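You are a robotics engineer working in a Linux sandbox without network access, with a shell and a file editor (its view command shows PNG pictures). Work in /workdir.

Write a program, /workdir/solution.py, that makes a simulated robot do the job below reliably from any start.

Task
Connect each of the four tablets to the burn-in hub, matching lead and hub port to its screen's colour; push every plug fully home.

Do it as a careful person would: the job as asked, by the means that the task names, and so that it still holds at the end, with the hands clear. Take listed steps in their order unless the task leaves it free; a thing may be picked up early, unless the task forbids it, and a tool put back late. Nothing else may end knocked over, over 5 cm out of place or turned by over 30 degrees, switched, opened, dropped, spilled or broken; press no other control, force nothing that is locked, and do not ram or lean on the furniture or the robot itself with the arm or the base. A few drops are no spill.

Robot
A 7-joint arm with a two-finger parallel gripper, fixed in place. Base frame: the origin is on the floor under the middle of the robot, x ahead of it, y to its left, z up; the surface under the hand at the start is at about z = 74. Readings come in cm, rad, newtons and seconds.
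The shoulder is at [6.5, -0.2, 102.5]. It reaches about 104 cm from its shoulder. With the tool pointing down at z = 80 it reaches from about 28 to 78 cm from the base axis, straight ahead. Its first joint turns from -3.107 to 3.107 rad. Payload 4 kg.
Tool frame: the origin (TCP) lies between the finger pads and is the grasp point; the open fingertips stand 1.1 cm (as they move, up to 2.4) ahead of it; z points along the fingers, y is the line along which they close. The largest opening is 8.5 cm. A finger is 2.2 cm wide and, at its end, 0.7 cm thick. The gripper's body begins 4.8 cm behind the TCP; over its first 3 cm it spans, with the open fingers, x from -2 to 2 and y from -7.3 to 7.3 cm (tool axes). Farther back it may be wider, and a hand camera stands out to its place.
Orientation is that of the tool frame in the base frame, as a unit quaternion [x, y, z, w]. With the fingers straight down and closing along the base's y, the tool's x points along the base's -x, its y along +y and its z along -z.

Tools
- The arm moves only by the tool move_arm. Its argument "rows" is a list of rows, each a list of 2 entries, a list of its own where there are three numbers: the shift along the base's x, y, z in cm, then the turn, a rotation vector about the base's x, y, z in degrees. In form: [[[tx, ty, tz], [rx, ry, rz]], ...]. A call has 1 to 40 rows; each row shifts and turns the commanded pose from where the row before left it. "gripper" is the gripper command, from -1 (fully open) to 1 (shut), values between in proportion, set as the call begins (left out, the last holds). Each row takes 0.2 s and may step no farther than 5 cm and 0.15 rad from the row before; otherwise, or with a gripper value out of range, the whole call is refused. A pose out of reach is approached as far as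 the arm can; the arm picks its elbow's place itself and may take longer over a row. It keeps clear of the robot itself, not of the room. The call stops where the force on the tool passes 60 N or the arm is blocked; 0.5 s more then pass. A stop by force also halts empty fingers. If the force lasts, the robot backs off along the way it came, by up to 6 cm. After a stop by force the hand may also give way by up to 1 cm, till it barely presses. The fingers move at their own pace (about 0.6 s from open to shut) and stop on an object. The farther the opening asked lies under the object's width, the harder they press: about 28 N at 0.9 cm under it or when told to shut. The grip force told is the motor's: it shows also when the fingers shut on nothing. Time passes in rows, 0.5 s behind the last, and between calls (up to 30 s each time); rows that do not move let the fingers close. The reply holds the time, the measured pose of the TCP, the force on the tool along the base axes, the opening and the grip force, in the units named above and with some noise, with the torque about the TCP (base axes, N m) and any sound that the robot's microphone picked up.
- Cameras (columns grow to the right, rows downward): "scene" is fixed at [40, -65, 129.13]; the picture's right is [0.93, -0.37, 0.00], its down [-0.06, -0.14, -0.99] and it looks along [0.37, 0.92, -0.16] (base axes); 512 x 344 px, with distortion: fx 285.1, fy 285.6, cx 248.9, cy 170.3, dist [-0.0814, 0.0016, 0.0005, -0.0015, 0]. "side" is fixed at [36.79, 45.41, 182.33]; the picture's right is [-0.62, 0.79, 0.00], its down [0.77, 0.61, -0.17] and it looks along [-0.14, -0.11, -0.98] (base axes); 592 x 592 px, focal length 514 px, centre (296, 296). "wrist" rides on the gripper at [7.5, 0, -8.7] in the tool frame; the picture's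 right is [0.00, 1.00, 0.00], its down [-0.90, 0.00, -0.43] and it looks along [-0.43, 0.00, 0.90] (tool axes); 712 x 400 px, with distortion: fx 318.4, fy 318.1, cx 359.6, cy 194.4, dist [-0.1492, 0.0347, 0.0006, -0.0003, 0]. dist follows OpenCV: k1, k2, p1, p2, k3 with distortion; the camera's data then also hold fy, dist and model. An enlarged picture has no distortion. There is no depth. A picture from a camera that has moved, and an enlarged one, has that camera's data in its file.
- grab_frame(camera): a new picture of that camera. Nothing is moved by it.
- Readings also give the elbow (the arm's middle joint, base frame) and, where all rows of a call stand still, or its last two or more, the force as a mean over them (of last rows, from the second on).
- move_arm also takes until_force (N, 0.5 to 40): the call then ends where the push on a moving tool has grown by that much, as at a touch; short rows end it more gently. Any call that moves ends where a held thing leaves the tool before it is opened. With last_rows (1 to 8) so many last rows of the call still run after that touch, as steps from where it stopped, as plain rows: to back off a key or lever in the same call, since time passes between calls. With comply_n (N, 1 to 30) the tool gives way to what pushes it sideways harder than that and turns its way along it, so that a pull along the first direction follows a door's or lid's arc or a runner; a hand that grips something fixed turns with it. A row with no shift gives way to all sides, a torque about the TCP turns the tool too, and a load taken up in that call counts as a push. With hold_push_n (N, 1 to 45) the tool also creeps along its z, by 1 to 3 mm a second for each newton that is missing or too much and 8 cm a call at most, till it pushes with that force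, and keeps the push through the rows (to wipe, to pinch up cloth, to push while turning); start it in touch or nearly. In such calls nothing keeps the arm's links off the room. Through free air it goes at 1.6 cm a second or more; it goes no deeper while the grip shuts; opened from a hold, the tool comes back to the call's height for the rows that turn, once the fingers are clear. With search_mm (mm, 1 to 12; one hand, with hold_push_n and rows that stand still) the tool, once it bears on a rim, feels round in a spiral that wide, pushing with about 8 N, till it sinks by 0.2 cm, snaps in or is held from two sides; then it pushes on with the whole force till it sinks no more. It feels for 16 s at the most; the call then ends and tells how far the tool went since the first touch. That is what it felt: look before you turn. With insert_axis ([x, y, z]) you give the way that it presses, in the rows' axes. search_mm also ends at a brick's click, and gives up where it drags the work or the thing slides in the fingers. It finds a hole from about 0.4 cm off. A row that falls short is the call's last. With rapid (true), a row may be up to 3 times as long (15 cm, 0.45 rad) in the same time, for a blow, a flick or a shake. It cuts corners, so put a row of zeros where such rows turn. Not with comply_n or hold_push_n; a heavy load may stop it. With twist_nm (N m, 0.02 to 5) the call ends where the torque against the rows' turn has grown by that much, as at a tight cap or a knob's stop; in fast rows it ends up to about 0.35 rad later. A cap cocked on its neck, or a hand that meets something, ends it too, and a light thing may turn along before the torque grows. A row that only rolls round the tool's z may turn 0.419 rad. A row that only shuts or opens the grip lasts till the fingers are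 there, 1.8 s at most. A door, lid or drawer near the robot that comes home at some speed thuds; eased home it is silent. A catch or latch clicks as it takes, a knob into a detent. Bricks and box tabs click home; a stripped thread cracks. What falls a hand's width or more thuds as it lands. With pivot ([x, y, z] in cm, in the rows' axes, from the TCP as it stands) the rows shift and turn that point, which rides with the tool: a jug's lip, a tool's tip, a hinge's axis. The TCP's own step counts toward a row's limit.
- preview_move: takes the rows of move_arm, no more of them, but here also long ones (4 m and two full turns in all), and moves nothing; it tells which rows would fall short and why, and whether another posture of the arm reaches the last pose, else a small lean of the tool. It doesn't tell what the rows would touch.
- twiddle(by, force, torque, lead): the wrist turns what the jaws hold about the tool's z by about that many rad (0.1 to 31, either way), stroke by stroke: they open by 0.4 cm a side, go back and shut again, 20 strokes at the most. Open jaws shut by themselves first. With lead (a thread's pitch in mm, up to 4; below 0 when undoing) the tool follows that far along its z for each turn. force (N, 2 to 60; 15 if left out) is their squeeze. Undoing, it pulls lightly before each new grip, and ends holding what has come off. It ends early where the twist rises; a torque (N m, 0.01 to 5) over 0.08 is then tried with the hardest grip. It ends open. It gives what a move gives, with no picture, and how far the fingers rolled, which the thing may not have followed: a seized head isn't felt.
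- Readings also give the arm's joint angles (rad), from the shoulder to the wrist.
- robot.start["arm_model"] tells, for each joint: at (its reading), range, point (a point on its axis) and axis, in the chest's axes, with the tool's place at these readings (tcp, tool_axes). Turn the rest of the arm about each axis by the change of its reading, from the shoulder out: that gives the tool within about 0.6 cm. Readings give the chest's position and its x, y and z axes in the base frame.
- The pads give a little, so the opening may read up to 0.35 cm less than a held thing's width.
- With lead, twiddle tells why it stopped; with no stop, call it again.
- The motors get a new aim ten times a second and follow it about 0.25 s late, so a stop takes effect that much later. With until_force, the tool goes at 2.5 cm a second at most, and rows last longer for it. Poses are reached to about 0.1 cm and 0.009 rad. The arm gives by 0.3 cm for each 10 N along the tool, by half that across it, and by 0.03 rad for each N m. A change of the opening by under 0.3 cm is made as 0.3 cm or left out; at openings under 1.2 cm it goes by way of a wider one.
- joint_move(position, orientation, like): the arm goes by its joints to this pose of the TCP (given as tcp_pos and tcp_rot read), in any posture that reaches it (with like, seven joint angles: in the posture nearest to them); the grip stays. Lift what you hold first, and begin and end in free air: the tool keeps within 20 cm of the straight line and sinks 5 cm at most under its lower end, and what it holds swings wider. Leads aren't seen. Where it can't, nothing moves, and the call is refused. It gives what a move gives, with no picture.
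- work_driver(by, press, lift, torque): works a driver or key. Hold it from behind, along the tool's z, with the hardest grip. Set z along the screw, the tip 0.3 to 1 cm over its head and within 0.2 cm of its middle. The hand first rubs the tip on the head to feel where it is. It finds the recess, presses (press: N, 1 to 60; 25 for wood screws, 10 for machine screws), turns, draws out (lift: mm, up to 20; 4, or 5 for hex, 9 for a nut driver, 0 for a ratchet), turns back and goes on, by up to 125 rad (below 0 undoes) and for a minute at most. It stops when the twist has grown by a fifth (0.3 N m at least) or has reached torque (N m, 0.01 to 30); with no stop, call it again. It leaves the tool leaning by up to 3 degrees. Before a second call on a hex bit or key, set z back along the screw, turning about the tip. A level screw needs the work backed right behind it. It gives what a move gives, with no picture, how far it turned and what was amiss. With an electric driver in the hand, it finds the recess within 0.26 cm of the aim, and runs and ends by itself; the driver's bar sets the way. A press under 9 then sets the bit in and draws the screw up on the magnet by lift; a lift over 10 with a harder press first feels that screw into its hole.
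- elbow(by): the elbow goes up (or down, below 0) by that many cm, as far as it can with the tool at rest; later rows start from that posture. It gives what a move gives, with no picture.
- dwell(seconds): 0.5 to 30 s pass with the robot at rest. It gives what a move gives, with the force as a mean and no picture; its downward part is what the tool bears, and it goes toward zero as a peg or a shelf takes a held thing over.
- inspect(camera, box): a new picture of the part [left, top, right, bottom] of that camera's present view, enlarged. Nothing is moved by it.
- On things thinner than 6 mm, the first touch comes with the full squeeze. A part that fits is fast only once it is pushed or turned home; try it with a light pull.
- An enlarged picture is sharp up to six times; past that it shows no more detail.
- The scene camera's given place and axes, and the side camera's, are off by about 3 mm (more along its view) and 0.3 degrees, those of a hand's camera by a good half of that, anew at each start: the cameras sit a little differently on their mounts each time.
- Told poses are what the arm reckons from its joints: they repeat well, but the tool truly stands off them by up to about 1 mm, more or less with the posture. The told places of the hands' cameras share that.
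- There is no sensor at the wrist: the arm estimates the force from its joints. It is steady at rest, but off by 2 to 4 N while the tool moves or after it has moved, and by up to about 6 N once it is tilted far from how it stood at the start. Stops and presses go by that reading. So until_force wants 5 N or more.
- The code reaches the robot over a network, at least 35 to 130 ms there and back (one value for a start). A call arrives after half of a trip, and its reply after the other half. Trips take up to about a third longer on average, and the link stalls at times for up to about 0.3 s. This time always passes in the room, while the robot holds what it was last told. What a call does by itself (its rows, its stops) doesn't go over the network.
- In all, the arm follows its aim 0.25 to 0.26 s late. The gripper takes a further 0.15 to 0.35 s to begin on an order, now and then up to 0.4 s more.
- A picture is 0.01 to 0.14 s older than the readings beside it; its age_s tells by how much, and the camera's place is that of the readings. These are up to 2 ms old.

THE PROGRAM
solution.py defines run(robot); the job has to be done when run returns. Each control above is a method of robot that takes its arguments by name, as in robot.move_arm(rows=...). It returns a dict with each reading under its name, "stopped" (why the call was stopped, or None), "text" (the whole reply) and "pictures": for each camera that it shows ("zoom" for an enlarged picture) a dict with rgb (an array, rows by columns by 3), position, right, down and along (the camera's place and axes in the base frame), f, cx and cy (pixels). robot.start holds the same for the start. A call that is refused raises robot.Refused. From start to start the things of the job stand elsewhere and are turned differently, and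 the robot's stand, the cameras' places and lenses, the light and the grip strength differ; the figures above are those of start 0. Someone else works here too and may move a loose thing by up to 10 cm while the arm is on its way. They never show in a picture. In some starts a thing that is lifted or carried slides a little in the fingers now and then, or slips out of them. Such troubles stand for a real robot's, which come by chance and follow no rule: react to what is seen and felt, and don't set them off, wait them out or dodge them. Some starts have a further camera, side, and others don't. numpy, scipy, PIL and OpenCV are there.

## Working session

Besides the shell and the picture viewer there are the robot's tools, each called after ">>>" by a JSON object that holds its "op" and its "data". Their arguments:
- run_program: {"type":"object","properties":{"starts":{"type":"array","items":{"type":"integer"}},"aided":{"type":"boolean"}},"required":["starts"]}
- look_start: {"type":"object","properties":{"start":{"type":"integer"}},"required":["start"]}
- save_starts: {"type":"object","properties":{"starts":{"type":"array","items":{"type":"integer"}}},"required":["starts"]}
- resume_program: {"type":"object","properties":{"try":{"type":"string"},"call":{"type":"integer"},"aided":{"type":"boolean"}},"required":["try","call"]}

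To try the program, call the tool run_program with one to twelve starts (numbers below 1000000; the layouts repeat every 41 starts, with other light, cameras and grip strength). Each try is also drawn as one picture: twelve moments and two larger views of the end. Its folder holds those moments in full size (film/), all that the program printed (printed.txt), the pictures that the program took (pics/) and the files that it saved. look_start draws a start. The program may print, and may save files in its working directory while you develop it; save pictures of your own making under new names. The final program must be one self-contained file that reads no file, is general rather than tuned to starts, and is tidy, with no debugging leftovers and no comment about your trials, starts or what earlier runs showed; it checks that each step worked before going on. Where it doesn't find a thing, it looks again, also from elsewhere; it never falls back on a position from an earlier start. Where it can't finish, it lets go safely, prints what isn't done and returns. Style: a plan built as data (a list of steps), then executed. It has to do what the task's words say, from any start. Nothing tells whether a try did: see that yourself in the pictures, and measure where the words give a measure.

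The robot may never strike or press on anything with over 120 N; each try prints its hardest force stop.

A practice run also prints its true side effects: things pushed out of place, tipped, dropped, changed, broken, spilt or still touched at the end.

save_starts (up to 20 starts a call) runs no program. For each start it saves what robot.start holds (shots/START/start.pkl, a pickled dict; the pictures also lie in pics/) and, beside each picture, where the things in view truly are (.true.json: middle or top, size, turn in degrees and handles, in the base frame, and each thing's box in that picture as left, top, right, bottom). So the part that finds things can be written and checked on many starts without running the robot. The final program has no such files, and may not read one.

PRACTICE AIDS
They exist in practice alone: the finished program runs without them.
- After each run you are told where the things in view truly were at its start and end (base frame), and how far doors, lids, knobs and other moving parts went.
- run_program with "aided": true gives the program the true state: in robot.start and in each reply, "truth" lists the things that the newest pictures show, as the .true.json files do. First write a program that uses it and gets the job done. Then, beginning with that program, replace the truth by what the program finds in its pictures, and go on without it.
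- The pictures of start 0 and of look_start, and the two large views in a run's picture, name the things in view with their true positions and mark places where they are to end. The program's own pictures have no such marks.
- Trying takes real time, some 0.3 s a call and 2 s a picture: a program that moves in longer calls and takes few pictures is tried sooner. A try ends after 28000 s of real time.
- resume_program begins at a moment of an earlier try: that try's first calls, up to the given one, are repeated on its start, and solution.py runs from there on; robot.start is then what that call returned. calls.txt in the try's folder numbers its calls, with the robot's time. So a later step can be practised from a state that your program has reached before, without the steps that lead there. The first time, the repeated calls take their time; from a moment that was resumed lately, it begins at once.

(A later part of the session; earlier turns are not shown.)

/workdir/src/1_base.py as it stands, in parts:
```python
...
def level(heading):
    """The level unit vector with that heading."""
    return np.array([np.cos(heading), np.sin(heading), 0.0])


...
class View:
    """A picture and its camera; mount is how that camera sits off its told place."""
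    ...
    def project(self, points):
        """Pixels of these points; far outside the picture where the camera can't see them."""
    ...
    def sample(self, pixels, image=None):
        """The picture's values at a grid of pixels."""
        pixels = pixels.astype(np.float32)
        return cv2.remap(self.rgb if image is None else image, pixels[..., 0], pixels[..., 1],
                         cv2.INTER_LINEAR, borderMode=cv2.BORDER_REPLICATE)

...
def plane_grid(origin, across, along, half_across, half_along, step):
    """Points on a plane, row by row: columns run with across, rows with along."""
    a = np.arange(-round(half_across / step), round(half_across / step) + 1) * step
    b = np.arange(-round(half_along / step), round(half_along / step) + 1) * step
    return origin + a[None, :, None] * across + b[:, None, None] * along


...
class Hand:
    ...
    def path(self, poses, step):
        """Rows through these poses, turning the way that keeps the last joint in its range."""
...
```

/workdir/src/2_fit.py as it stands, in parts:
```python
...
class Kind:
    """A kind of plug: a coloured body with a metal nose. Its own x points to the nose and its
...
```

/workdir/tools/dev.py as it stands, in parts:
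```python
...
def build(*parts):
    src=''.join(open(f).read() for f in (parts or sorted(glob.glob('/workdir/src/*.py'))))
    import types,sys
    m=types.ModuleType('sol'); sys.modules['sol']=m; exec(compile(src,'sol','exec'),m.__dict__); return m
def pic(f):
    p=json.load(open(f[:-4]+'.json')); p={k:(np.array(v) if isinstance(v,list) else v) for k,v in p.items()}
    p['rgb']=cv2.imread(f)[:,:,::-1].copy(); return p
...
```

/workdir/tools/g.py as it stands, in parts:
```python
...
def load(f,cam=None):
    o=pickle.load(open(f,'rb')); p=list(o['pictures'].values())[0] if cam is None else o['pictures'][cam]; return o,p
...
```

```bash
cd /workdir && cat src/2_fit.py && cat tools/dev.py tools/cat.py && ls runs
```

```text
# ---------------------------------------------------------------- fitting outlines to pictures

def find_edges(view, backdrop, points, outward, tangents, hues, reach):
    """Pixels where the picture has an edge within reach of each outline point, and which of
    them were found. With a hue, the edge is where that colour ends; with nan, any edge."""
    per_cm = np.median(view.focal[0] / np.linalg.norm(points - view.position, axis=1))
    step, side = 0.5 / per_cm, 10
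    count = int(np.ceil(reach / step)) + side
    steps = np.arange(-count, count + 1) * step
    line = points[:, None] + steps[None, :, None] * outward[:, None]
    profile = np.mean([view.sample(view.project(line + along / per_cm * tangents[:, None]))
                       for along in (-3, -1.5, 0, 1.5, 3)], axis=0)
    coloured = ~np.isnan(hues)
    tint = (chroma(profile, backdrop) * np.exp(-1j * np.radians(np.nan_to_num(hues)))[:, None])
    tint = tint.real - 0.8 * np.abs(tint.imag)
    tint = np.clip(tint, 0, 0.9)
    fall = -ndimage.gaussian_filter1d(tint, 3.0, axis=1, order=1) * 7.5
    slope = np.linalg.norm(ndimage.gaussian_filter1d(profile, 2.0, axis=1, order=1), axis=2) * 5
    strength = np.where(coloured[:, None], fall / 0.14, slope / 14)
    nearness = 1 - 0.5 * (steps / (reach + side * step)) ** 2
    peak = np.argmax((strength * nearness)[:, side:-side], axis=1) + side
    rows = np.arange(len(points))
    window = profile[rows[:, None], peak[:, None] + np.arange(-side, side + 1)]
    within, without = window[:, :3].mean(1), window[:, -3:].mean(1)
    contrast = within - without
    share = np.einsum("ijk,ik->ij", window - without[:, None], contrast) / ((contrast ** 2).sum(1)[:, None] + 1)
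    by_share = np.clip(share, 0, 1).sum(1) - side - 0.5
    before, top, after = (slope[rows, peak + i] for i in (-1, 0, 1))
    by_slope = np.clip(0.5 * (before - after) / np.minimum(before - 2 * top + after, -1e-6), -1, 1)
    offset = steps[peak] + step * np.where(coloured, by_share, by_slope)
    pixels = view.project(points + offset[:, None] * outward)
    found = (strength[rows, peak] > 1) & (peak > side) & (peak < len(steps) - side - 1)
    return pixels, found & view.inside(pixels, 5)


def fit_outline(views, outline, pose, start, spread, reaches):
    """Move a thing till its outline lies on the pictures' edges.

    outline(view, x, fine) gives points, outward and along directions in the thing's own axes,
    and their hues; pose(x) gives its place and axes. x is held to the start within the spread.
    Returns x, its covariance and the share of the outline that found its edge."""
    x, share, covariance = np.array(start, float), 0.0, np.diag(np.square(spread))
    backdrops = [backdrop_of(view.rgb) for view in views]
    for reach in reaches:
        place, axes = pose(x)
        matches, total = [], 0
        for view, backdrop in zip(views, backdrops):
            own, outward, tangents, hues = outline(view, x, reach < 0.08)
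            points = place + own @ axes.T
            shown = view.inside(view.project(points), 5)
            if shown.sum() < 4:
                continue
            own, points, hues = own[shown], points[shown], hues[shown]
            outward, tangents = outward[shown] @ axes.T, tangents[shown] @ axes.T
            pixels, found = find_edges(view, backdrop, points, outward, tangents, hues, reach)
            along = unit(view.project(points + 0.01 * tangents) - view.project(points))
            matches.append((view, own[found], pixels[found], along[found][:, ::-1] * [1, -1], hues[found]))
            total += (~np.isnan(hues)).sum()
        if sum(len(match[1]) for match in matches) < 8:
            return x, covariance, 0.0

        def misses(y):
            at, turned = pose(y)
            return np.concatenate([((view.project(at + own @ turned.T) - pixels) * normal).sum(1)
                                   for view, own, pixels, normal, _ in matches])

        per_cm = views[0].focal[0] / np.linalg.norm(place - views[0].position)
        noise = max(0.7, 0.15 * reach * per_cm)
        for _ in range(4):
            miss = misses(x)
            slopes = np.array([(misses(x + 1e-4 * change) - miss) / 1e-4 for change in np.eye(len(x))]).T
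            weight = 0.25 / (noise ** 2 + miss ** 2)
            covariance = np.linalg.inv(slopes.T * weight @ slopes + np.diag(1 / np.square(spread)))
            x = x - covariance @ (slopes.T * weight @ miss + (x - start) / np.square(spread))
        coloured = ~np.isnan(np.concatenate([match[4] for match in matches]))
        close = np.abs(misses(x)) < max(1.5, 0.025 * per_cm)
        share = float((close & coloured).sum() / max(total, 1))
    return x, covariance, share


def crosses_box(eye, points, middle, half):
    """Which lines of sight from the eye through the points pass through a box along the axes."""
    direction = points - eye
    direction = np.where(np.abs(direction) < 1e-9, 1e-9, direction)
    a, b = (middle - half - eye) / direction, (middle + half - eye) / direction
    return np.minimum(a, b).max(-1) < np.maximum(a, b).min(-1)


def box_outline(eye, middle, half, radius, spacing, directions=(0, 1, 2)):
    """The straight parts of a rounded box's outline as seen from the eye."""
    parts = [np.zeros((0, 3, 3))]
    inner = np.asarray(half) - radius
    for i in directions:
        tangent, first, second = np.roll(np.eye(3), -i, axis=0)
        along = np.linspace(-0.9, 0.9, max(2, round(1.8 * inner[i] / spacing))) * inner[i]
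        for a in (first, -first):
            for b in (second, -second):
                core = middle + (a + b) * inner
                normal = unit(np.cross(tangent, core - eye))
                normal *= np.sign(normal @ (a + b))
                if normal @ a >= 0 and normal @ b >= 0:
                    parts.append(np.array([[core + radius * normal + t * tangent, normal, tangent]
                                           for t in along]))
    return np.concatenate(parts)


def straight_edge(middle, tangent, half, outward, spacing):
    along = np.linspace(-half, half, max(2, round(2 * half / spacing)))
    return np.array([[np.add(middle, t * np.array(tangent)), outward, tangent] for t in along], float)


# ---------------------------------------------------------------- plugs

@dataclass(frozen=True)
class Kind:
    """A kind of plug: a coloured body with a metal nose. Its own x points to the nose and its
    origin is the middle of the body's front."""
    name: str
    length: float
    width: float
    height: float
    rounding: float
    nose: float
    nose_width: float
    nose_height: float
    tip_height: float


WIDE = Kind("wide", 2.6, 1.6, 0.9, 0.14, 0.9, 1.2, 0.45, 0.25)
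SMALL = Kind("small", 2.3, 1.2, 0.75, 0.14, 0.7, 0.83, 0.26, 0.12)
BOOT = 1.0                  # the sleeve between the body and the cord
CORD = 0.38


def plug_outline(kind, colour, eye, with_nose):
    """The edges of a plug that show from the eye, which is given in the plug's own axes."""
    body = box_outline(eye, np.array([-kind.length / 2, 0, 0]),
                       np.array([kind.length, kind.width, kind.height]) / 2, kind.rounding, 0.07)
    nose_half = np.array([kind.nose, kind.nose_width, kind.nose_height]) / 2
    nose_middle = np.array([kind.nose / 2, 0, 0])
    in_front = eye[0] > 0
    hidden = crosses_box(eye, body[:, 0], np.array([-kind.length - 1.0, 0, 0]), np.array([1.0, 0.33, 0.3]))
    hidden &= body[:, 0, 0] < 0.3 - kind.length
    if in_front:
        hidden |= crosses_box(eye, body[:, 0], nose_middle, nose_half + 0.05)
    parts = [body[~hidden]]
    up = np.sign(eye[2])
    if eye[0] > 0.1 * abs(eye[2]):
        parts.append(straight_edge([0, 0, up * nose_half[2]], [0, 1, 0], 0.85 * nose_half[1], [0, 0, -up], 0.07))
    coloured = sum(len(part) for part in parts)
    if with_nose:
        shank = np.array([nose_half[0] - 0.17, *nose_half[1:]])
        parts.append(box_outline(eye, nose_middle - [0.08, 0, 0], shank, 0, 0.05, directions=(0,)))
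        parts.append(straight_edge([kind.nose, 0, up * kind.tip_height / 2], [0, 1, 0],
                                   0.7 * nose_half[1], [1, 0, 0], 0.07))
    edges = np.concatenate(parts)
    hues = np.where(np.arange(len(edges)) < coloured, HUES[colour], np.nan)
    return edges[:, 0], edges[:, 1], edges[:, 2], hues


def plug_axes(heading, pitch=0.0, roll=0.0):
    """A plug's own axes; pitch lifts its nose."""
    return Rotation.from_euler("ZYX", [heading, -pitch, roll]).as_matrix()

import glob,json,pickle,cv2,numpy as np,os
def build(*parts):
    src=''.join(open(f).read() for f in (parts or sorted(glob.glob('/workdir/src/*.py'))))
    import types,sys
    m=types.ModuleType('sol'); sys.modules['sol']=m; exec(compile(src,'sol','exec'),m.__dict__); return m
def pic(f):
    p=json.load(open(f[:-4]+'.json')); p={k:(np.array(v) if isinstance(v,list) else v) for k,v in p.items()}
    p['rgb']=cv2.imread(f)[:,:,::-1].copy(); return p
np.set_printoptions(precision=3,suppress=True,linewidth=200)
import sys,cv2,numpy as np
out=sys.argv[1]; cols=int(sys.argv[2]); ims=[cv2.imread(f) for f in sys.argv[3:]]
H=max(i.shape[0] for i in ims); W=max(i.shape[1] for i in ims)
ims=[cv2.copyMakeBorder(i,0,H-i.shape[0],0,W-i.shape[1],0) for i in ims]
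for i,f in zip(ims,sys.argv[3:]): cv2.putText(i,f.split('/')[-1],(5,15),0,0.5,(255,0,255),1)
while len(ims)%cols: ims.append(ims[0]*0)
cv2.imwrite(out,np.vstack([np.hstack(ims[i:i+cols]) for i in range(0,len(ims),cols)]))
002_start1
005_start0
006_start0
007_start0
008_start13
008_start16
008_start21
008_start29
008_start3
008_start32
008_start35
008_start38
008_start4
008_start40
008_start6
008_start8
009_start13
009_start21
009_start35
009_start8
```

```bash
cd /workdir && cat src/2_rack.py && cat solution.py | tail -120
```

```text
# ---------------------------------------------------------------- the rack

@dataclass(frozen=True)
class Kind:
    """A kind of plug, and the opening of the port that takes it."""
    name: str
    width: float            # of the coloured body
    height: float
    length: float
    nose: float             # the metal part: length, width, height
    nose_width: float
    nose_height: float
    opening: tuple


WIDE = Kind("wide", 1.6, 0.9, 2.6, 0.9, 1.2, 0.45, (1.33, 0.57))
SMALL = Kind("small", 1.2, 0.75, 2.3, 0.7, 0.83, 0.26, (0.96, 0.38))


class Rack:
    """Where the rack stands: origin is the middle of the hub's front, at the ports' height."""

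    def __init__(self, origin, heading):
        self.ports = {}
        self.place(origin, heading)

    def place(self, origin, heading):
        self.origin, self.heading = origin, heading
        self.inward, self.left = level(heading), level(heading + np.pi / 2)
        self.table = origin[2] - PORT_HEIGHT

    def point(self, out, left, height):
        """The point that far in front of the rack, to the left, and over the table."""
        return self.origin - out * self.inward + left * self.left + (height - PORT_HEIGHT) * UP

    def local(self, points):
        offset = points - self.origin
        return -offset @ self.inward, offset @ self.left, offset[..., 2] + PORT_HEIGHT

    def hub_ports(self):
        return [self.point(0, PORT_PITCH * i, PORT_HEIGHT) for i in (-1.5, -0.5, 0.5, 1.5)]


def find_screens(view):
    """The screens in a picture from above: colour -> (middle, whether it shows whole)."""
    step = 0.3
    below = np.append(view.position[:2], TABLE_ABOUT + SCREEN_HEIGHT)
    grid = plane_grid(below, level(0), level(np.pi / 2), 90, 90, step)
    pixels = view.project(grid)
    seen = view.inside(pixels)
    well_seen = ndimage.binary_erosion(view.clear_of_hand(grid), iterations=2)
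    screens = {}
    for colour, mask in colour_masks(view.sample(pixels), backdrop_of(view.rgb), 0.3).items():
        mask = cv2.morphologyEx((mask & seen).astype(np.uint8), cv2.MORPH_OPEN, np.ones((5, 5)))
        for contour in sorted(cv2.findContours(mask, cv2.RETR_EXTERNAL, cv2.CHAIN_APPROX_NONE)[0],
                              key=cv2.contourArea):
            (column, row), sides, _ = cv2.minAreaRect(contour)
            short, long = sorted(step * np.array(sides))
            if cv2.contourArea(contour) * step ** 2 > 70 and 7 < short < 16 and long < 26:
                whole = well_seen[contour[:, 0, 1], contour[:, 0, 0]].all()
                screens[colour] = (grid[round(row), round(column)],
                                   bool(whole and short > 11 and long > 18))
    return screens


def search_pose(hand, facing, radius, pitch=0.7):
    eye = np.append((SHOULDER + radius * level(facing))[:2], TABLE_ABOUT + 48)
    return hand.eye_pose(eye, attitude(facing, pitch))


def find_rack(hand):
    """Look round for the four screens, and place the rack and the tablets' ports by them."""
    first = facing = bearing(hand.tcp)
    hand.reset_posture(*search_pose(hand, facing, 50))
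    glimpsed, screens = {}, {}
    for turn, radius in [(0, 50), (0, 54), (0.3, 58), (-0.3, 58), (0.6, 50), (-0.6, 50),
                         (0, 46), (1.1, 50), (-1.1, 50), (0, 62)]:
        try:
            hand.move(search_pose(hand, facing + turn, radius), gap=FULL_GAP)
        except Trouble:
            continue
        for colour, (middle, whole) in find_screens(hand.look()).items():
            glimpsed[colour] = middle
            if whole:
                screens[colour] = middle
        if len(screens) == len(COLOURS):
            break
        facing = bearing(np.mean(list(glimpsed.values()), axis=0)) if glimpsed else first
    else:
        screens = {**glimpsed, **screens}
    if len(screens) < len(COLOURS):
        raise Trouble("the four screens were not all found")
    middles = np.array(list(screens.values()))
    middle = middles.mean(0)
    inward = np.append(np.linalg.svd((middles - middle)[:, :2])[2][1], 0)
    inward *= np.sign(inward @ (middle - SHOULDER))
    rack = Rack(middle - TABLET_HALF_LENGTH * inward + (PORT_HEIGHT - SCREEN_HEIGHT) * UP,
                heading_of(inward))
    for colour, screen in screens.items():
        rack.ports[colour, SMALL] = rack.point(0, rack.local(screen)[1], PORT_HEIGHT)
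    return rack


def spot_port(view, rack, guess, kind, reach):
    """The pixel of the port within reach of the guess, or None: a dark slot in a light rim."""
    step = 0.0125
    half = np.array(kind.opening) / 2
    outer = half + RIM + (0.04 if kind is SMALL else 0.0)
    offsets = np.abs(plane_grid(np.zeros(2), *np.eye(2), *outer, step))
    beyond = (offsets - half).max(-1)
    template = np.clip(np.minimum(beyond, RIM - beyond if kind is SMALL else 1) / step + 0.5, 0, 1)
    grid = plane_grid(guess, rack.left, UP, *(outer + reach), step)
    pixels = view.project(grid)
    light = view.sample(pixels).max(-1).astype(np.float32)
    score = cv2.matchTemplate(np.sqrt(light), cv2.GaussianBlur(template.astype(np.float32), (0, 0), 1.2),
                              cv2.TM_CCOEFF_NORMED)
    row, column = np.unravel_index(np.argmax(score), score.shape)
    on_edge = not (0 < row < score.shape[0] - 1 and 0 < column < score.shape[1] - 1)
    if on_edge or score[row, column] < 0.6:
        return None
    found = grid[row + template.shape[0] // 2, column + template.shape[1] // 2].copy()
    for axis, (before, peak, after) in ((UP, score[row - 1:row + 2, column]),
                                        (rack.left, score[row, column - 1:column + 2])):
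        found += axis * step * 0.5 * (before - after) / min(before - 2 * peak + after, -1e-9)
    corners = found + np.array([[a, b] for a in (-1, 1) for b in (-1, 1)]) * outer @ [rack.left, UP]
    if not view.clear_of_hand(corners).all():
        return None
    return view.project(found)


def port_viewpoint(hand, rack, target, turn, pitch):
    """A pose with about that attitude from which a port at the target shows well, or None."""
    best, best_score = None, -np.inf
    for tilt in (pitch, pitch - 0.15, pitch - 0.3, pitch + 0.2):
        axes = attitude(rack.heading + turn, tilt)
        camera_axes = hand.camera_axes @ axes.T
        for out in (16, 14, 12, 10, 8, 6):
            for aside in (0, 3, -3, 6, -6, 9, -9):
                eye = target - out * rack.inward + aside * rack.left
                eye[2] = rack.table + 9 + (axes @ hand.camera_place)[2]
                tcp, _ = hand.eye_pose(eye, axes)
                x, y, z = camera_axes @ (target - eye)
                score = min(out, 12) - 0.3 * abs(aside - 5 * turn) - 12 * abs(tilt - pitch)
                if (abs(x) < 0.75 * z and -0.5 * z < y < -0.05 * z and 29 < stretch(tcp, axes) < 70
                        and score > best_score):
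                    best, best_score = (tcp, axes), score
    return best


def miss(view, point, pixel):
    """By how many cm the pixel's line of sight misses the point, in the picture's two directions."""
    return (view.project(point) - pixel) / view.focal * np.linalg.norm(point - view.position)


def port_views(hand, rack, target, attitudes, zoom):
    """Enlarged pictures of the rack's front at the target, one for each attitude within reach."""
    for turn, pitch in attitudes:
        pose = port_viewpoint(hand, rack, target, turn, pitch)
        if pose is None:
            continue
        try:
            hand.move(pose, rest=2, gap=3)
        except Trouble:
            continue
        yield hand.look_at(target, zoom)


def measure_hub(hand, rack):
    """Place the hub's ports and read their colours. Seeing them from many sides also tells
    how the camera sits on the hand."""
    sightings, votes = [], np.zeros((4, len(COLOURS)))
    attitudes = [(0, 0.5), (0.9, 0.4), (1.7, 0.0), (1.4, 0.6), (0, 0.7), (-0.9, 0.4), (-1.7, 0.0),
                 (-1.4, 0.6), (0, 0.35)]
    views = 0
    for view in port_views(hand, rack, rack.origin, attitudes, 2.6):
        reach = 1.5 if views < 2 else 0.6
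        pixels = [spot_port(view, rack, guess, WIDE, reach) for guess in rack.hub_ports()]
        found = [(view.picture, i, pixel) for i, pixel in enumerate(pixels) if pixel is not None]
        if len(found) < 2:
            continue
        sightings += found
        views += 1
        error = fit_hub(hand, rack, sightings)
        view = View(view.picture, hand.mount)
        for _, i, _ in found:
            label = view.sample(view.project(plane_grid(rack.hub_ports()[i], rack.left, UP, 1.1, 1.0, 0.1)))
            masks = colour_masks(label, backdrop_of(view.rgb), 0.3)
            votes[i] += [masks[colour].mean() for colour in COLOURS]
    if views < 4 or error > 0.08:
        raise Trouble("the hub's ports could not be measured")
    if sorted(votes.argmax(1)) != list(range(len(COLOURS))):
        raise Trouble("the colours of the hub's ports could not be told apart")
    for port, vote in zip(rack.hub_ports(), votes):
        rack.ports[COLOURS[vote.argmax()], WIDE] = port


def fit_hub(hand, rack, sightings):
    """Fit the hub's place and the camera's mount to the sightings; returns the typical miss."""
    before = np.concatenate([rack.origin, [rack.heading]])

    def misses(x):
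        ports = Rack(x[:3], x[3]).hub_ports()
        return np.concatenate([miss(View(picture, x[4:]), ports[i], pixel)
                               for picture, i, pixel in sightings])

    def residuals(x):
        return np.concatenate([misses(x) / 0.03, (x[:4] - before) / [1, 1, 0.5, 0.05],
                               x[4:] / [0.2, 0.2, 0.3, 0.004, 0.004, 0.004]])

    x = least_squares(residuals, np.concatenate([before, hand.mount]), loss="soft_l1",
                      x_scale=[1, 1, 1, 0.1] + [1] * 3 + [0.05] * 3).x
    rack.place(x[:3], x[3])
    hand.mount = x[4:]
    return float(np.sqrt(np.mean(misses(x) ** 2)))


def measure_tablet(hand, rack, colour):
    """Place a tablet's port, which lies about mid-way along its near edge."""
    guess = rack.point(0, rack.local(rack.ports[colour, SMALL])[1], PORT_HEIGHT)
    attitudes = [(0, 0.55), (0.6, 0.5), (-0.6, 0.5), (0, 0.75), (1.2, 0.3), (-1.2, 0.3)]
    sightings = []
    for view in port_views(hand, rack, guess, attitudes, 4.5):
        pixel = spot_port(view, rack, guess, SMALL, 1.3)
        if pixel is None:
            continue
        sightings.append((view, pixel))

        def misses(point):
            return np.concatenate([miss(seen, point, at) for seen, at in sightings])

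        port = least_squares(lambda point: np.append(misses(point) / 0.02, (point - guess) / [0.3, 0.3, 0.05]),
                             guess, loss="soft_l1").x
        if len(sightings) >= 3 and np.sort(np.abs(misses(port)))[4] < 0.06:
            rack.ports[colour, SMALL] = port
            return
    raise Trouble(f"the {colour} tablet's port could not be measured")

def port_views(hand, rack, target, attitudes, zoom):
    """Enlarged pictures of the rack's front at the target, one for each attitude within reach."""
    for turn, pitch in attitudes:
        pose = port_viewpoint(hand, rack, target, turn, pitch)
        if pose is None:
            continue
        try:
            hand.move(pose, rest=2, gap=3)
        except Trouble:
            continue
        yield hand.look_at(target, zoom)


def measure_hub(hand, rack):
    """Place the hub's ports and read their colours. Seeing them from many sides also tells
    how the camera sits on the hand."""
    sightings, votes = [], np.zeros((4, len(COLOURS)))
    attitudes = [(0, 0.5), (0.9, 0.4), (1.7, 0.0), (1.4, 0.6), (0, 0.7), (-0.9, 0.4), (-1.7, 0.0),
                 (-1.4, 0.6), (0, 0.35)]
    views = 0
    for view in port_views(hand, rack, rack.origin, attitudes, 2.6):
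        reach = 1.5 if views < 2 else 0.6
        pixels = [spot_port(view, rack, guess, WIDE, reach) for guess in rack.hub_ports()]
        found = [(view.picture, i, pixel) for i, pixel in enumerate(pixels) if pixel is not None]
        if len(found) < 2:
            continue
        sightings += found
        views += 1
        error = fit_hub(hand, rack, sightings)
        view = View(view.picture, hand.mount)
        for _, i, _ in found:
            label = view.sample(view.project(plane_grid(rack.hub_ports()[i], rack.left, UP, 1.1, 1.0, 0.1)))
            masks = colour_masks(label, backdrop_of(view.rgb), 0.3)
            votes[i] += [masks[colour].mean() for colour in COLOURS]
    if views < 4 or error > 0.08:
        raise Trouble("the hub's ports could not be measured")
    if sorted(votes.argmax(1)) != list(range(len(COLOURS))):
        raise Trouble("the colours of the hub's ports could not be told apart")
    for port, vote in zip(rack.hub_ports(), votes):
        rack.ports[COLOURS[vote.argmax()], WIDE] = port


def fit_hub(hand, rack, sightings):
    """Fit the hub's place and the camera's mount to the sightings; returns the typical miss."""
    before = np.concatenate([rack.origin, [rack.heading]])

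    def misses(x):
        ports = Rack(x[:3], x[3]).hub_ports()
        return np.concatenate([miss(View(picture, x[4:]), ports[i], pixel)
                               for picture, i, pixel in sightings])

    def residuals(x):
        return np.concatenate([misses(x) / 0.03, (x[:4] - before) / [1, 1, 0.5, 0.05],
                               x[4:] / [0.2, 0.2, 0.3, 0.004, 0.004, 0.004]])

    x = least_squares(residuals, np.concatenate([before, hand.mount]), loss="soft_l1",
                      x_scale=[1, 1, 1, 0.1] + [1] * 3 + [0.05] * 3).x
    rack.place(x[:3], x[3])
    hand.mount = x[4:]
    return float(np.sqrt(np.mean(misses(x) ** 2)))


def measure_tablet(hand, rack, colour):
    """Place a tablet's port, which lies about mid-way along its near edge."""
    guess = rack.point(0, rack.local(rack.ports[colour, SMALL])[1], PORT_HEIGHT)
    attitudes = [(0, 0.55), (0.6, 0.5), (-0.6, 0.5), (0, 0.75), (1.2, 0.3), (-1.2, 0.3)]
    sightings = []
    for view in port_views(hand, rack, guess, attitudes, 4.5):
        pixel = spot_port(view, rack, guess, SMALL, 1.3)
        if pixel is None:
            continue
        sightings.append((view, pixel))

        def misses(point):
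            return np.concatenate([miss(seen, point, at) for seen, at in sightings])

        port = least_squares(lambda point: np.append(misses(point) / 0.02, (point - guess) / [0.3, 0.3, 0.05]),
                             guess, loss="soft_l1").x
        if len(sightings) >= 3 and np.sort(np.abs(misses(port)))[4] < 0.06:
            rack.ports[colour, SMALL] = port
            return
    raise Trouble(f"the {colour} tablet's port could not be measured")

import time,pickle
def run(robot):
    np.set_printoptions(precision=3,suppress=True,linewidth=200)
    hand=Hand(robot)
    rack=find_rack(hand); log=open('log.txt','w')
    P=lambda *a: print(*a,file=log,flush=True)
    P('rough',rack.origin,np.degrees(rack.heading),{k[0]:round(rack.local(v)[1],2) for k,v in rack.ports.items()})
    global fit_hub
    fh=fit_hub; S=[]
    def fit2(h,r,s):
        e=fh(h,r,s); P('fit',len(s),round(e,4),r.origin,round(np.degrees(r.heading),3),h.mount[:3],np.degrees(h.mount[3:]),h.joints); S[:]=s; return e
    fit_hub=fit2
    measure_hub(hand,rack)
    ports=rack.hub_ports()
    P(np.array([np.append(i,miss(View(p,hand.mount),ports[i],px)) for p,i,px in S]).T)
    for c in COLOURS:
        try: measure_tablet(hand,rack,c)
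        except Trouble as e: P(e)
        P(c,np.array(rack.local(rack.ports[c,SMALL])),np.array(rack.local(rack.ports[c,WIDE])),hand.joints)
    pickle.dump((rack.origin,rack.heading,hand.mount),open('cal.pkl','wb'))
    for left in (0,):
        eye=rack.point(13,left,46)
        hand.move(hand.eye_pose(eye,attitude(rack.heading,0.2)),gap=8.5)
        hand.look()
        for l in (-30,0,30):
            for o in (5,20): hand.look_at(rack.point(o,l,0),2.4)
    T={t['name']:t for t in robot.grab_frame(camera='side')['truth']}
    for n in ['wide blue plug','small yellow plug','wide yellow plug','small red plug']:
        t=T.get(n)
        if not t: continue
        y=np.radians(t['yaw']+90); c=np.array(t['centre'])
        for dh,p in [(0,0.3),(1.0,0.3),(-1.0,0.3),(0,0)]:
            A=attitude(y+dh,p)
            try:
                hand.move((c+UP*9,A)); hand.move((c+UP*6.5+level(y+dh)*(1-6.5*np.tan(p)),A),rest=2); v=hand.look_at(c,6)
                pickle.dump((v.picture,t),open(f'plug_{n[0]}{n.split()[1][0]}_{dh}_{p}.pkl','wb'))
            except Trouble as e: P(n,e)
```

View /workdir/start0/pics/000_side.png

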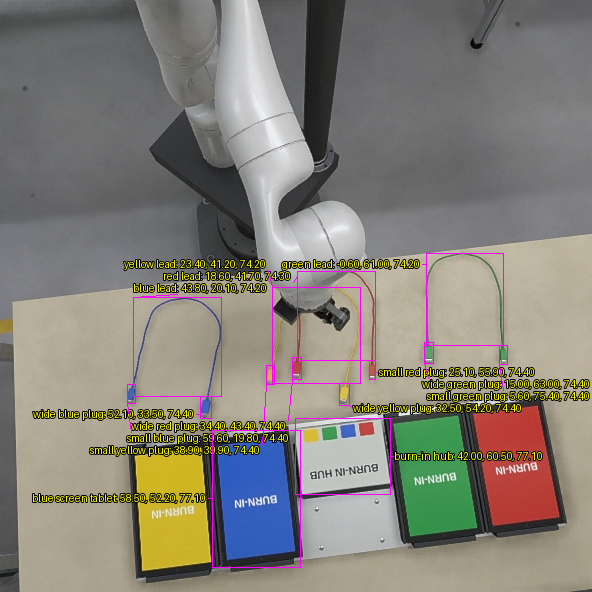

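View /workdir/tmp/a.png

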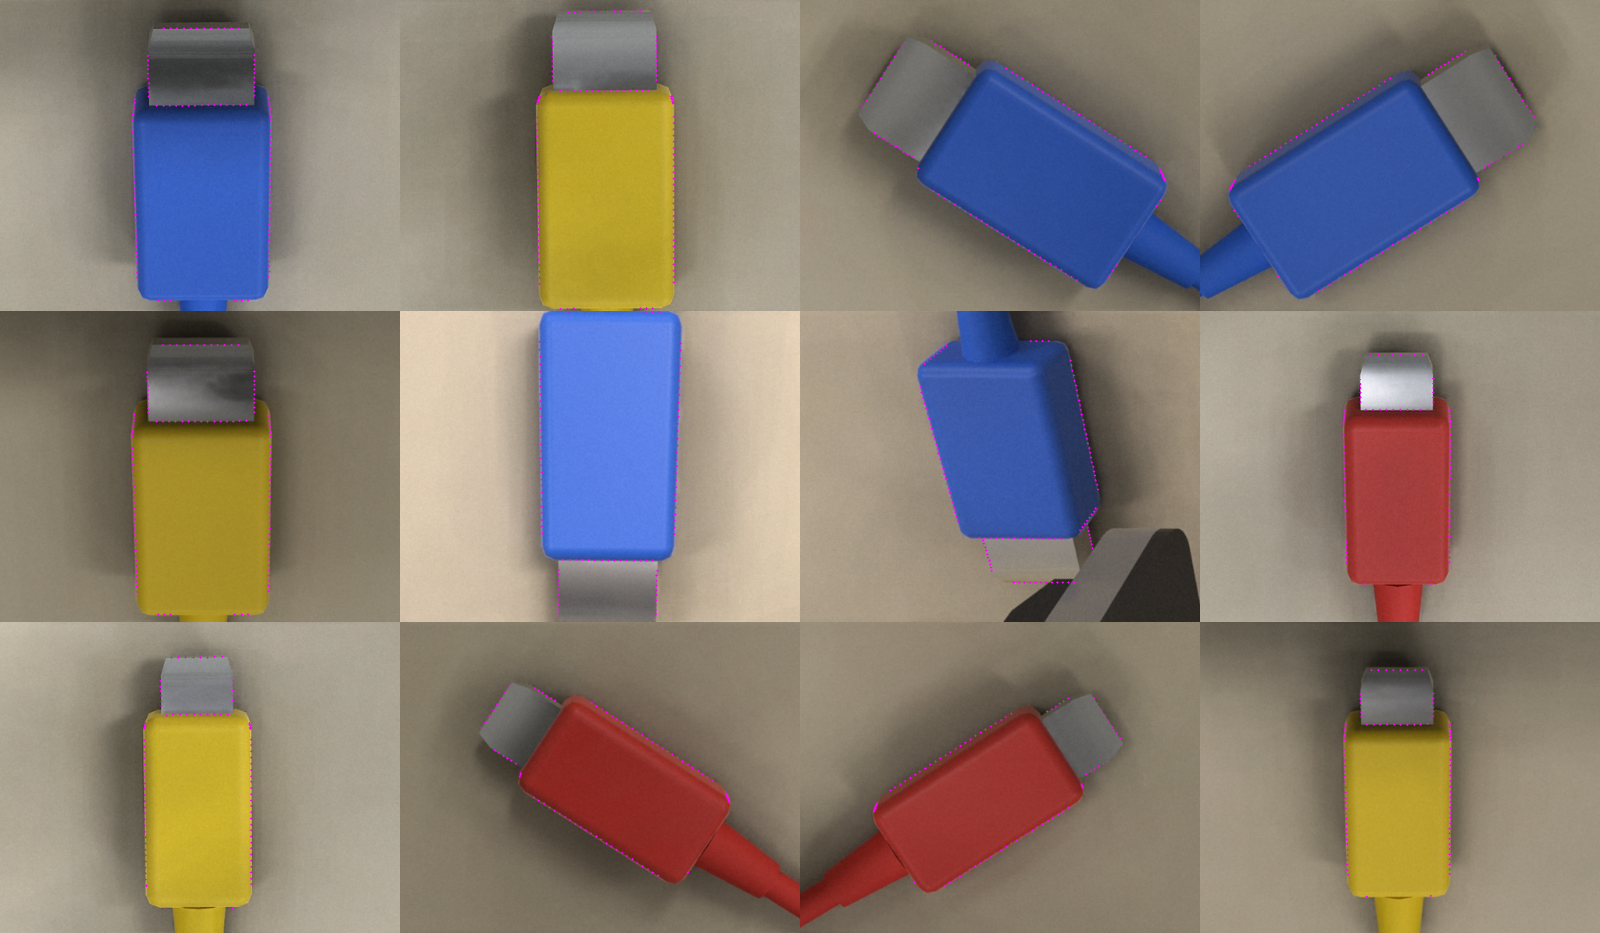

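```bash
cd /workdir && ls runs/007_start0 runs/009_start13 runs/009_start13/pics runs/008_start13/pics; cat tmp/m2.py
```

```text
runs/007_start0:
calls.txt
film
film.png
g0s.pkl
g0s.png
g0w.pkl
g0w.png
g0zs.pkl
g0zs.png
g0zw.pkl
g0zw.png
g1zs.pkl
g1zs.png
g1zw.pkl
g1zw.png
g2zs.pkl
g2zs.png
g2zw.pkl
g2zw.png
i0s.pkl
i0s.png
i0w.pkl
i0w.png
i0zs.pkl
i0zs.png
i0zw.pkl
i0zw.png
i11zs.pkl
i11zs.png
i11zw.pkl
i11zw.png
i16zs.pkl
i16zs.png
i16zw.pkl
i16zw.png
i1zs.pkl
i1zs.png
i1zw.pkl
i1zw.png
i21zs.pkl
i21zs.png
i21zw.pkl
i21zw.png
i6zs.pkl
i6zs.png
i6zw.pkl
i6zw.png
iezs.pkl
iezs.png
iezw.pkl
iezw.png
ifzs.pkl
ifzs.png
ifzw.pkl
ifzw.png
pics
printed.txt
solution.py
ss.pkl
ss.png
sw.pkl
sw.png
tipb.pkl
tipb.png
tipg.pkl
tipg.png
tipr.pkl
tipr.png
tipy.pkl
tipy.png

runs/008_start13/pics:
000_scene.json
000_scene.png
000_side.json
000_side.png
000_wrist.json
000_wrist.png
004_wrist.json
004_wrist.png
006_wrist.json
006_wrist.png

runs/009_start13:
cal.pkl
calls.txt
film
film.png
log.txt
pics
plug_sr_-1.0_0.3.pkl
plug_sr_0_0.3.pkl
plug_sr_0_0.pkl
plug_sr_1.0_0.3.pkl
plug_sy_-1.0_0.3.pkl
plug_sy_0_0.3.pkl
plug_sy_0_0.pkl
plug_sy_1.0_0.3.pkl
plug_wb_-1.0_0.3.pkl
plug_wb_0_0.3.pkl
plug_wb_0_0.pkl
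plug_wb_1.0_0.3.pkl
plug_wy_-1.0_0.3.pkl
plug_wy_0_0.3.pkl
plug_wy_0_0.pkl
plug_wy_1.0_0.3.pkl
printed.txt
solution.py

runs/009_start13/pics:
000_scene.json
000_scene.png
000_side.json
000_side.png
000_wrist.json
000_wrist.png
005_wrist.json
005_wrist.png
007_wrist.json
007_wrist.png
010_wrist.json
010_wrist.png
012_wrist.json
012_wrist.png
015_wrist.json
015_wrist.png
017_wrist.json
017_wrist.png
020_wrist.json
020_wrist.png
022_wrist.json
022_wrist.png
025_wrist.json
025_wrist.png
027_wrist.json
027_wrist.png
030_zoom.json
030_zoom.png
032_zoom.json
032_zoom.png
035_zoom.json
035_zoom.png
037_zoom.json
037_zoom.png
040_zoom.json
040_zoom.png
042_zoom.json
042_zoom.png
045_zoom.json
045_zoom.png
047_zoom.json
047_zoom.png
050_zoom.json
050_zoom.png
052_zoom.json
052_zoom.png
054_zoom.json
054_zoom.png
057_zoom.json
057_zoom.png
060_zoom.json
060_zoom.png
062_zoom.json
062_zoom.png
065_zoom.json
065_zoom.png
067_zoom.json
067_zoom.png
070_zoom.json
070_zoom.png
072_zoom.json
072_zoom.png
075_zoom.json
075_zoom.png
077_zoom.json
077_zoom.png
080_zoom.json
080_zoom.png
082_wrist.json
082_wrist.png
083_zoom.json
083_zoom.png
084_zoom.json
084_zoom.png
085_zoom.json
085_zoom.png
086_zoom.json
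086_zoom.png
087_zoom.json
087_zoom.png
088_zoom.json
088_zoom.png
089_side.json
089_side.png
093_zoom.json
093_zoom.png
096_zoom.json
096_zoom.png
100_zoom.json
100_zoom.png
103_zoom.json
103_zoom.png
107_zoom.json
107_zoom.png
110_zoom.json
110_zoom.png
114_zoom.json
114_zoom.png
117_zoom.json
117_zoom.png
121_zoom.json
121_zoom.png
124_zoom.json
124_zoom.png
128_zoom.json
128_zoom.png
131_zoom.json
131_zoom.png
135_zoom.json
135_zoom.png
138_zoom.json
138_zoom.png
142_zoom.json
142_zoom.png
145_zoom.json
145_zoom.png
import sys; sys.path.insert(0,'tools')
from dev import *
from dataclasses import replace
from scipy.optimize import least_squares
S=build('src/1_base.py','src/2_fit.py')
data={'wide':[],'small':[]}
for run in ['009_start13','009_start35']:
    _,_,mount=pickle.load(open(f'runs/{run}/cal.pkl','rb'))
    for f in sorted(glob.glob(f'runs/{run}/plug_*.pkl')):
        p,t=pickle.load(open(f,'rb')); k,c,_=t['name'].split()
        data[k].append((S.View(p,mount),c,t,f))
for i in range(6):
    for k,t in (('wide',dict(centre=[52.1,33.5,74.4],yaw=-61)),('small',dict(centre=[59.6,19.8,74.4],yaw=-61))):
        data[k].append((S.View(pickle.load(open(f'runs/006_start0/p{k[0]}{i}.pkl','rb'))['pictures']['zoom']),'blue',t,f'p{k[0]}{i}'))
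ims=[]
for name,kind in (('wide',S.WIDE),('small',S.SMALL)):
  fields=['length','width','height','rounding','nose','nose_width','nose_height','tip_height']
  for it in range(4):
    M=[]
    for v,c,t,f in data[name]:
        h=np.radians(t['yaw']+90); o=np.array(t['centre'])+S.level(h)*((kind.length+kind.nose)/2-kind.nose); o[2]=74+kind.height/2
        pose=lambda x:(x[:3],S.plug_axes(*x[3:]))
        def outl(view,x,fine,kind=kind): pl,ax=pose(x); return S.plug_outline(kind,c,(view.position-pl)@ax,fine)
        x,cov,sh=S.fit_outline([v],outl,pose,np.r_[o,h,0,0],[.3,.3,.01,.1,.003,.003],[.4,.2,.1,.07,.05])
        if it==3: print(f[-22:],round(sh,2),x[:3]-o,np.degrees(x[3:]-[h,0,0]))
        if sh<0.5: continue
        pl,ax=pose(x); own,out,tan,hues=outl(v,x,True); P=pl+own@ax.T
        px,found=S.find_edges(v,S.backdrop_of(v.rgb),P,out@ax.T,tan@ax.T,hues,0.1 if it<2 else 0.05)
        al=S.unit(v.project(P+0.01*tan@ax.T)-v.project(P)); nrm=al[:,::-1]*[1,-1]
        M.append((v,x,own,px,found,nrm,hues,out))
        if it==3 and len(ims)<12 and (len(M)%3==0):
            im=v.rgb[:,100:612,::-1].copy()
            for a,b,ok in zip(v.project(P),px,found):
                cv2.circle(im,(int(round(a[0]))-100,int(round(a[1]))),1,(255,0,255),-1)
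            ims.append(im)
    def scaled(own,hues,out,k0,k1):
        o=own.copy(); body=~np.isnan(hues)&(np.abs(own[:,0])>1e-9); junc=~np.isnan(hues)&~body; tip=np.isnan(hues)&(own[:,0]>k0.nose-1e-6); sh=np.isnan(hues)&~tip
        core=own[body]-k0.rounding*out[body]-[-k0.length/2,0,0]
        core*= (np.array([k1.length,k1.width,k1.height])/2-k1.rounding)/(np.array([k0.length,k0.width,k0.height])/2-k0.rounding)
        o[body]=core+[-k1.length/2,0,0]+k1.rounding*out[body]
        o[junc|sh]*=[1,k1.nose_width/k0.nose_width,k1.nose_height/k0.nose_height]
        o[tip]*=[k1.nose/k0.nose,1,k1.tip_height/k0.tip_height]
        return o
    def res(y):
        k1=replace(kind,**dict(zip(fields,y[:8]))); r=[]
        for i,(v,x,own,px,found,nrm,hues,out) in enumerate(M):
            xx=x.copy(); xx[[0,1,3]]+=y[8+3*i:11+3*i]; xx[2]=74+k1.height/2; pl,ax=pose(xx)
            r.append(((v.project(pl+scaled(own,hues,out,kind,k1)@ax.T)-px)*nrm).sum(1)[found])
        return np.concatenate(r)
    s=least_squares(res,np.r_[[getattr(kind,f) for f in fields],np.zeros(3*len(M))],loss='cauchy',f_scale=1)
    kind=replace(kind,**dict(zip(fields,map(float,np.round(s.x[:8],3))))); print(kind,len(M),np.median(np.abs(s.fun)))
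while len(ims)%4: ims.append(ims[0]*0)
ims=[cv2.resize(i,(400,311)) for i in ims]
cv2.imwrite('tmp/a.png',np.vstack([np.hstack(ims[i:i+4]) for i in range(0,len(ims),4)]))
```

```bash
cd /workdir && python tools/cat.py tmp/b.png 2 runs/007_start0/{i0w,i0s,i0zw,i0zs,iezw,iezs}.png
```

```text
(no output)
```

View /workdir/tmp/b.png

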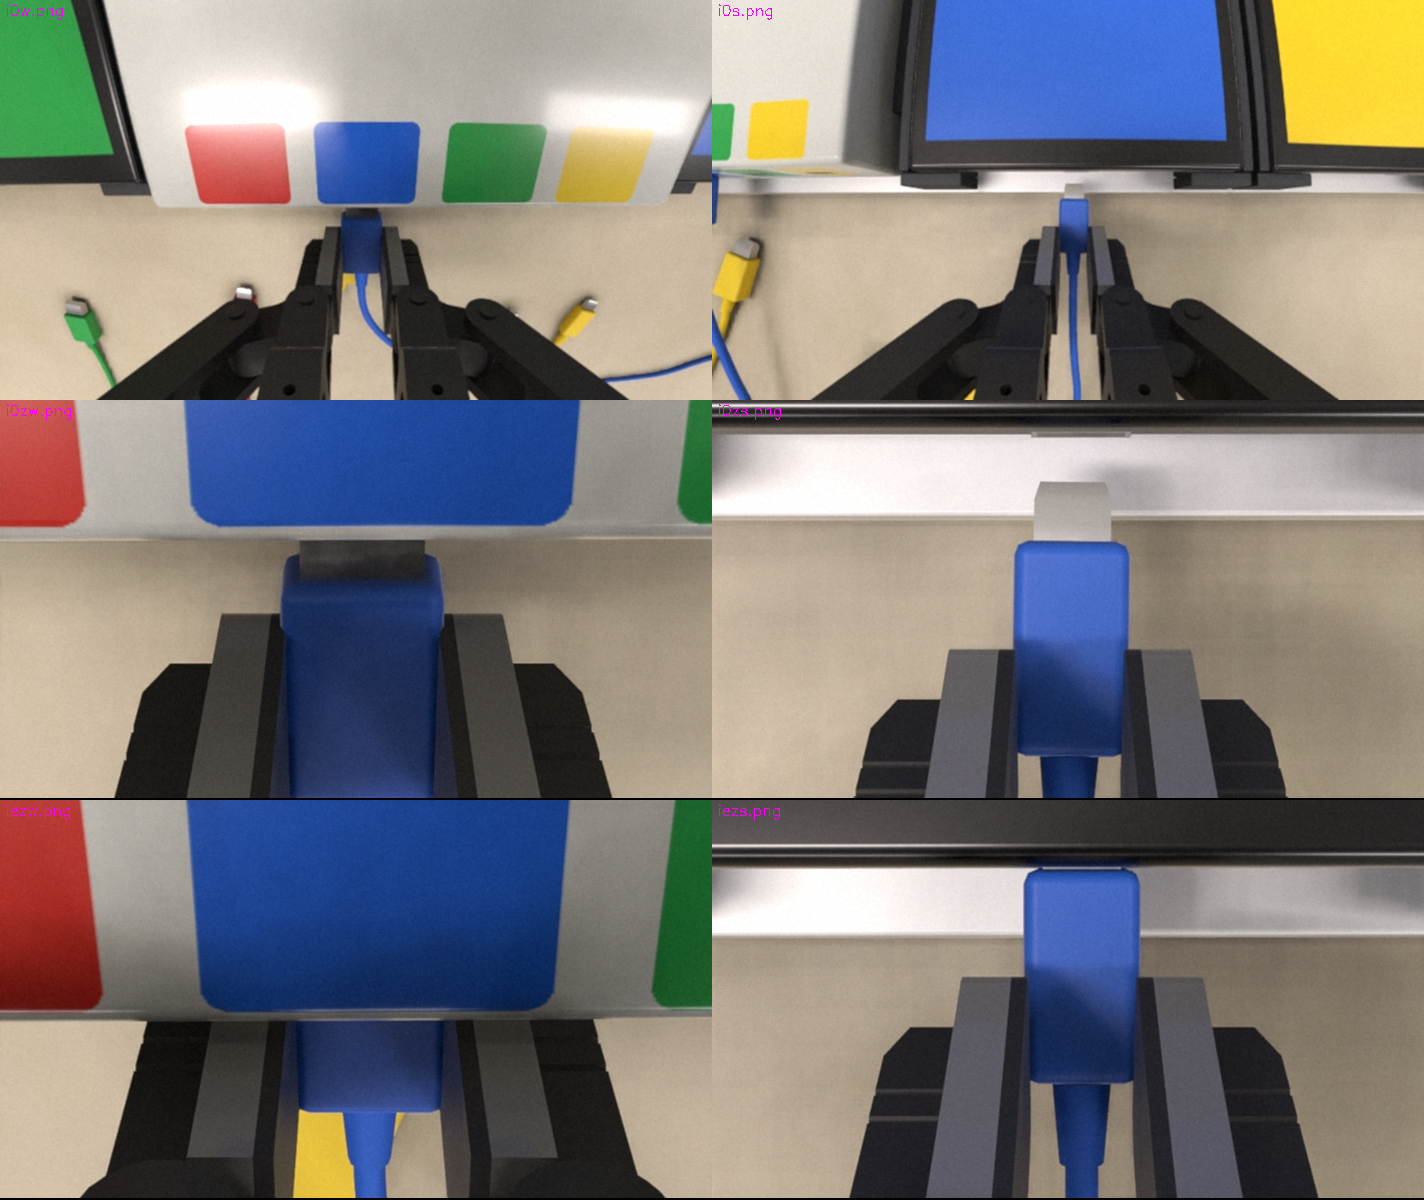

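```bash
cd /workdir && python - <<'E'
import re
s=open('src/2_fit.py').read()
s=s.replace('WIDE = Kind("wide", 2.6, 1.6, 0.9, 0.14, 0.9, 1.2, 0.45, 0.25)','WIDE = Kind("wide", 2.58, 1.583, 0.972, 0.189, 0.908, 1.201, 0.468, 0.23)')
s=s.replace('SMALL = Kind("small", 2.3, 1.2, 0.75, 0.14, 0.7, 0.83, 0.26, 0.12)','SMALL = Kind("small", 2.289, 1.238, 0.796, 0.182, 0.662, 0.835, 0.27, 0.12)')
open('src/2_fit.py','w').write(s)
E
rm src/2_rack.py; cat > tmp/r1.py <<'E'
import sys; sys.path.insert(0,'tools')
from dev import *
S=build('src/1_base.py','src/2_fit.py')
ims=[]
for run in ['009_start13','009_start35']:
    o,h,m=pickle.load(open(f'runs/{run}/cal.pkl','rb')); print(o,np.degrees(h),m); print(open(f'runs/{run}/log.txt').read()[-700:])
    inw,left=S.level(h),S.level(h+np.pi/2)
    for f in sorted(glob.glob(f'runs/{run}/pics/*_zoom.png'))[:3]:
        v=S.View(pic(f),m)
        g=S.plane_grid(o+2.5*S.UP+1.0*inw,-left,-inw,8,3,0.02)
        ims.append(v.sample(v.project(g))[:,:,::-1])
cv2.imwrite('tmp/a.png',np.hstack([np.vstack(ims[:3]),np.vstack(ims[3:])]))
E
python tmp/r1.py; python - <<'E'
import pickle
s=pickle.load(open('/workdir/shots/0/start.pkl','rb'))
print([ (j['range']) for j in s['arm_model']['joints']] if 'joints' in s['arm_model'] else s['arm_model'])
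print(s.keys())
E
```

```text
[61.47  12.959 77.039] 0.03552790688820626 [ 0.058  0.108 -0.047 -0.001 -0.     0.002]
9 -0.005 -0.006 -0.007 -0.01   0.016  0.004  0.012 -0.014  0.003 -0.001 -0.006  0.012 -0.008 -0.012 -0.018 -0.027]
 [ 0.02   0.008  0.019  0.008  0.008  0.017  0.008  0.001  0.003 -0.004  0.006 -0.005 -0.015 -0.003 -0.014  0.008  0.004  0.017 -0.009 -0.012  0.001  0.002  0.007 -0.016 -0.026 -0.016 -0.029]]
red [-0.043 33.5    3.066] [-0.   5.4  3.1] [ 0.75   1.058 -0.703  1.194 -2.026 -1.396  0.922]
green [-0.009 17.498  3.107] [ 0.  -1.8  3.1] [ 0.478  0.826 -0.675  1.744 -1.981 -1.122  0.784]
blue [  0.006 -17.496   3.071] [-0.   1.8  3.1] [-0.201  0.508 -0.354  2.339 -1.37  -0.485  0.777]
yellow [  0.026 -33.484   3.09 ] [ 0.  -5.4  3.1] [-0.648  0.527 -0.241  2.239 -0.974 -0.209  0.885]

[37.862 56.128 77.132] 44.54454951172868 [ 0.003 -0.188 -0.028 -0.    -0.003 -0.003]
.003  0.001 -0.013 -0.001 -0.004  0.     0.004  0.007  0.037  0.035 -0.018  0.001 -0.005  0.008 -0.002  0.    -0.    -0.007]
 [-0.02  -0.039 -0.045 -0.066 -0.012  0.009  0.013  0.018  0.043 -0.028 -0.013 -0.003  0.034  0.025  0.035  0.03   0.002  0.021 -0.043 -0.026 -0.005  0.006  0.012 -0.     0.01  -0.004]]
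red [ 0.224 33.58   3.068] [-0.   5.4  3.1] [ 1.885  1.152  0.291  0.738  0.243  1.285 -1.655]
green [ 0.121 17.535  3.085] [-0.  -1.8  3.1] [ 1.831  0.855  0.337  1.44   0.328  0.829 -1.653]
blue [ -0.154 -17.498   3.067] [0.  1.8 3.1] [ 1.297  0.585  0.44   2.122  0.761  0.164 -1.52 ]
yellow [ -0.276 -33.496   3.082] [ 0.  -5.4  3.1] [ 0.721  0.567  0.264  2.11   1.431  0.023 -1.777]

{'at': [1.09205, 0.31119, 0.0, 1.55736, 0.00017, 1.27426, 2.04954], 'range': [[-3.05433, 3.05433], [-2.19911, 2.19911], [-3.05433, 3.05433], [0.03491, 2.53073], [-3.05433, 3.05433], [-2.04204, 2.04204], [-3.05433, 3.05433]], 'point': [[6.0, 0.0, -12.84], [6.48, -0.25, 0.0], [10.01, 5.18, 20.03], [12.41, 11.19, 40.06], [21.03, 29.16, 33.94], [25.68, 38.16, 30.83], [25.65, 38.15, 14.09]], 'axis': [[0.0, 0.0, 1.0], [-0.8875, 0.4607, 0.0], [-0.1411, -0.2717, -0.952], [-0.8876, 0.4607, 0.0], [-0.4404, -0.8485, 0.2934], [-0.8876, 0.4607, -0.0002], [0.0004, 0.0011, 1.0]], 'slides': [False, False, False, False, False, False, False], 'tcp': [25.65, 38.13, -0.12], 'tool_axes': [[-1.0, 0.0, 0.0004], [-0.0001, 1.0, -0.0011], [-0.0004, -0.0011, -1.0]]}
dict_keys(['stopped', 'text', 't', 'tcp_pos', 'tcp_rot', 'wrist_force', 'wrist_torque', 'finger_gap', 'finger_force', 'joint angles', 'elbow', 'chest position', 'chest axes', 'pictures', 'arm_model'])
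```

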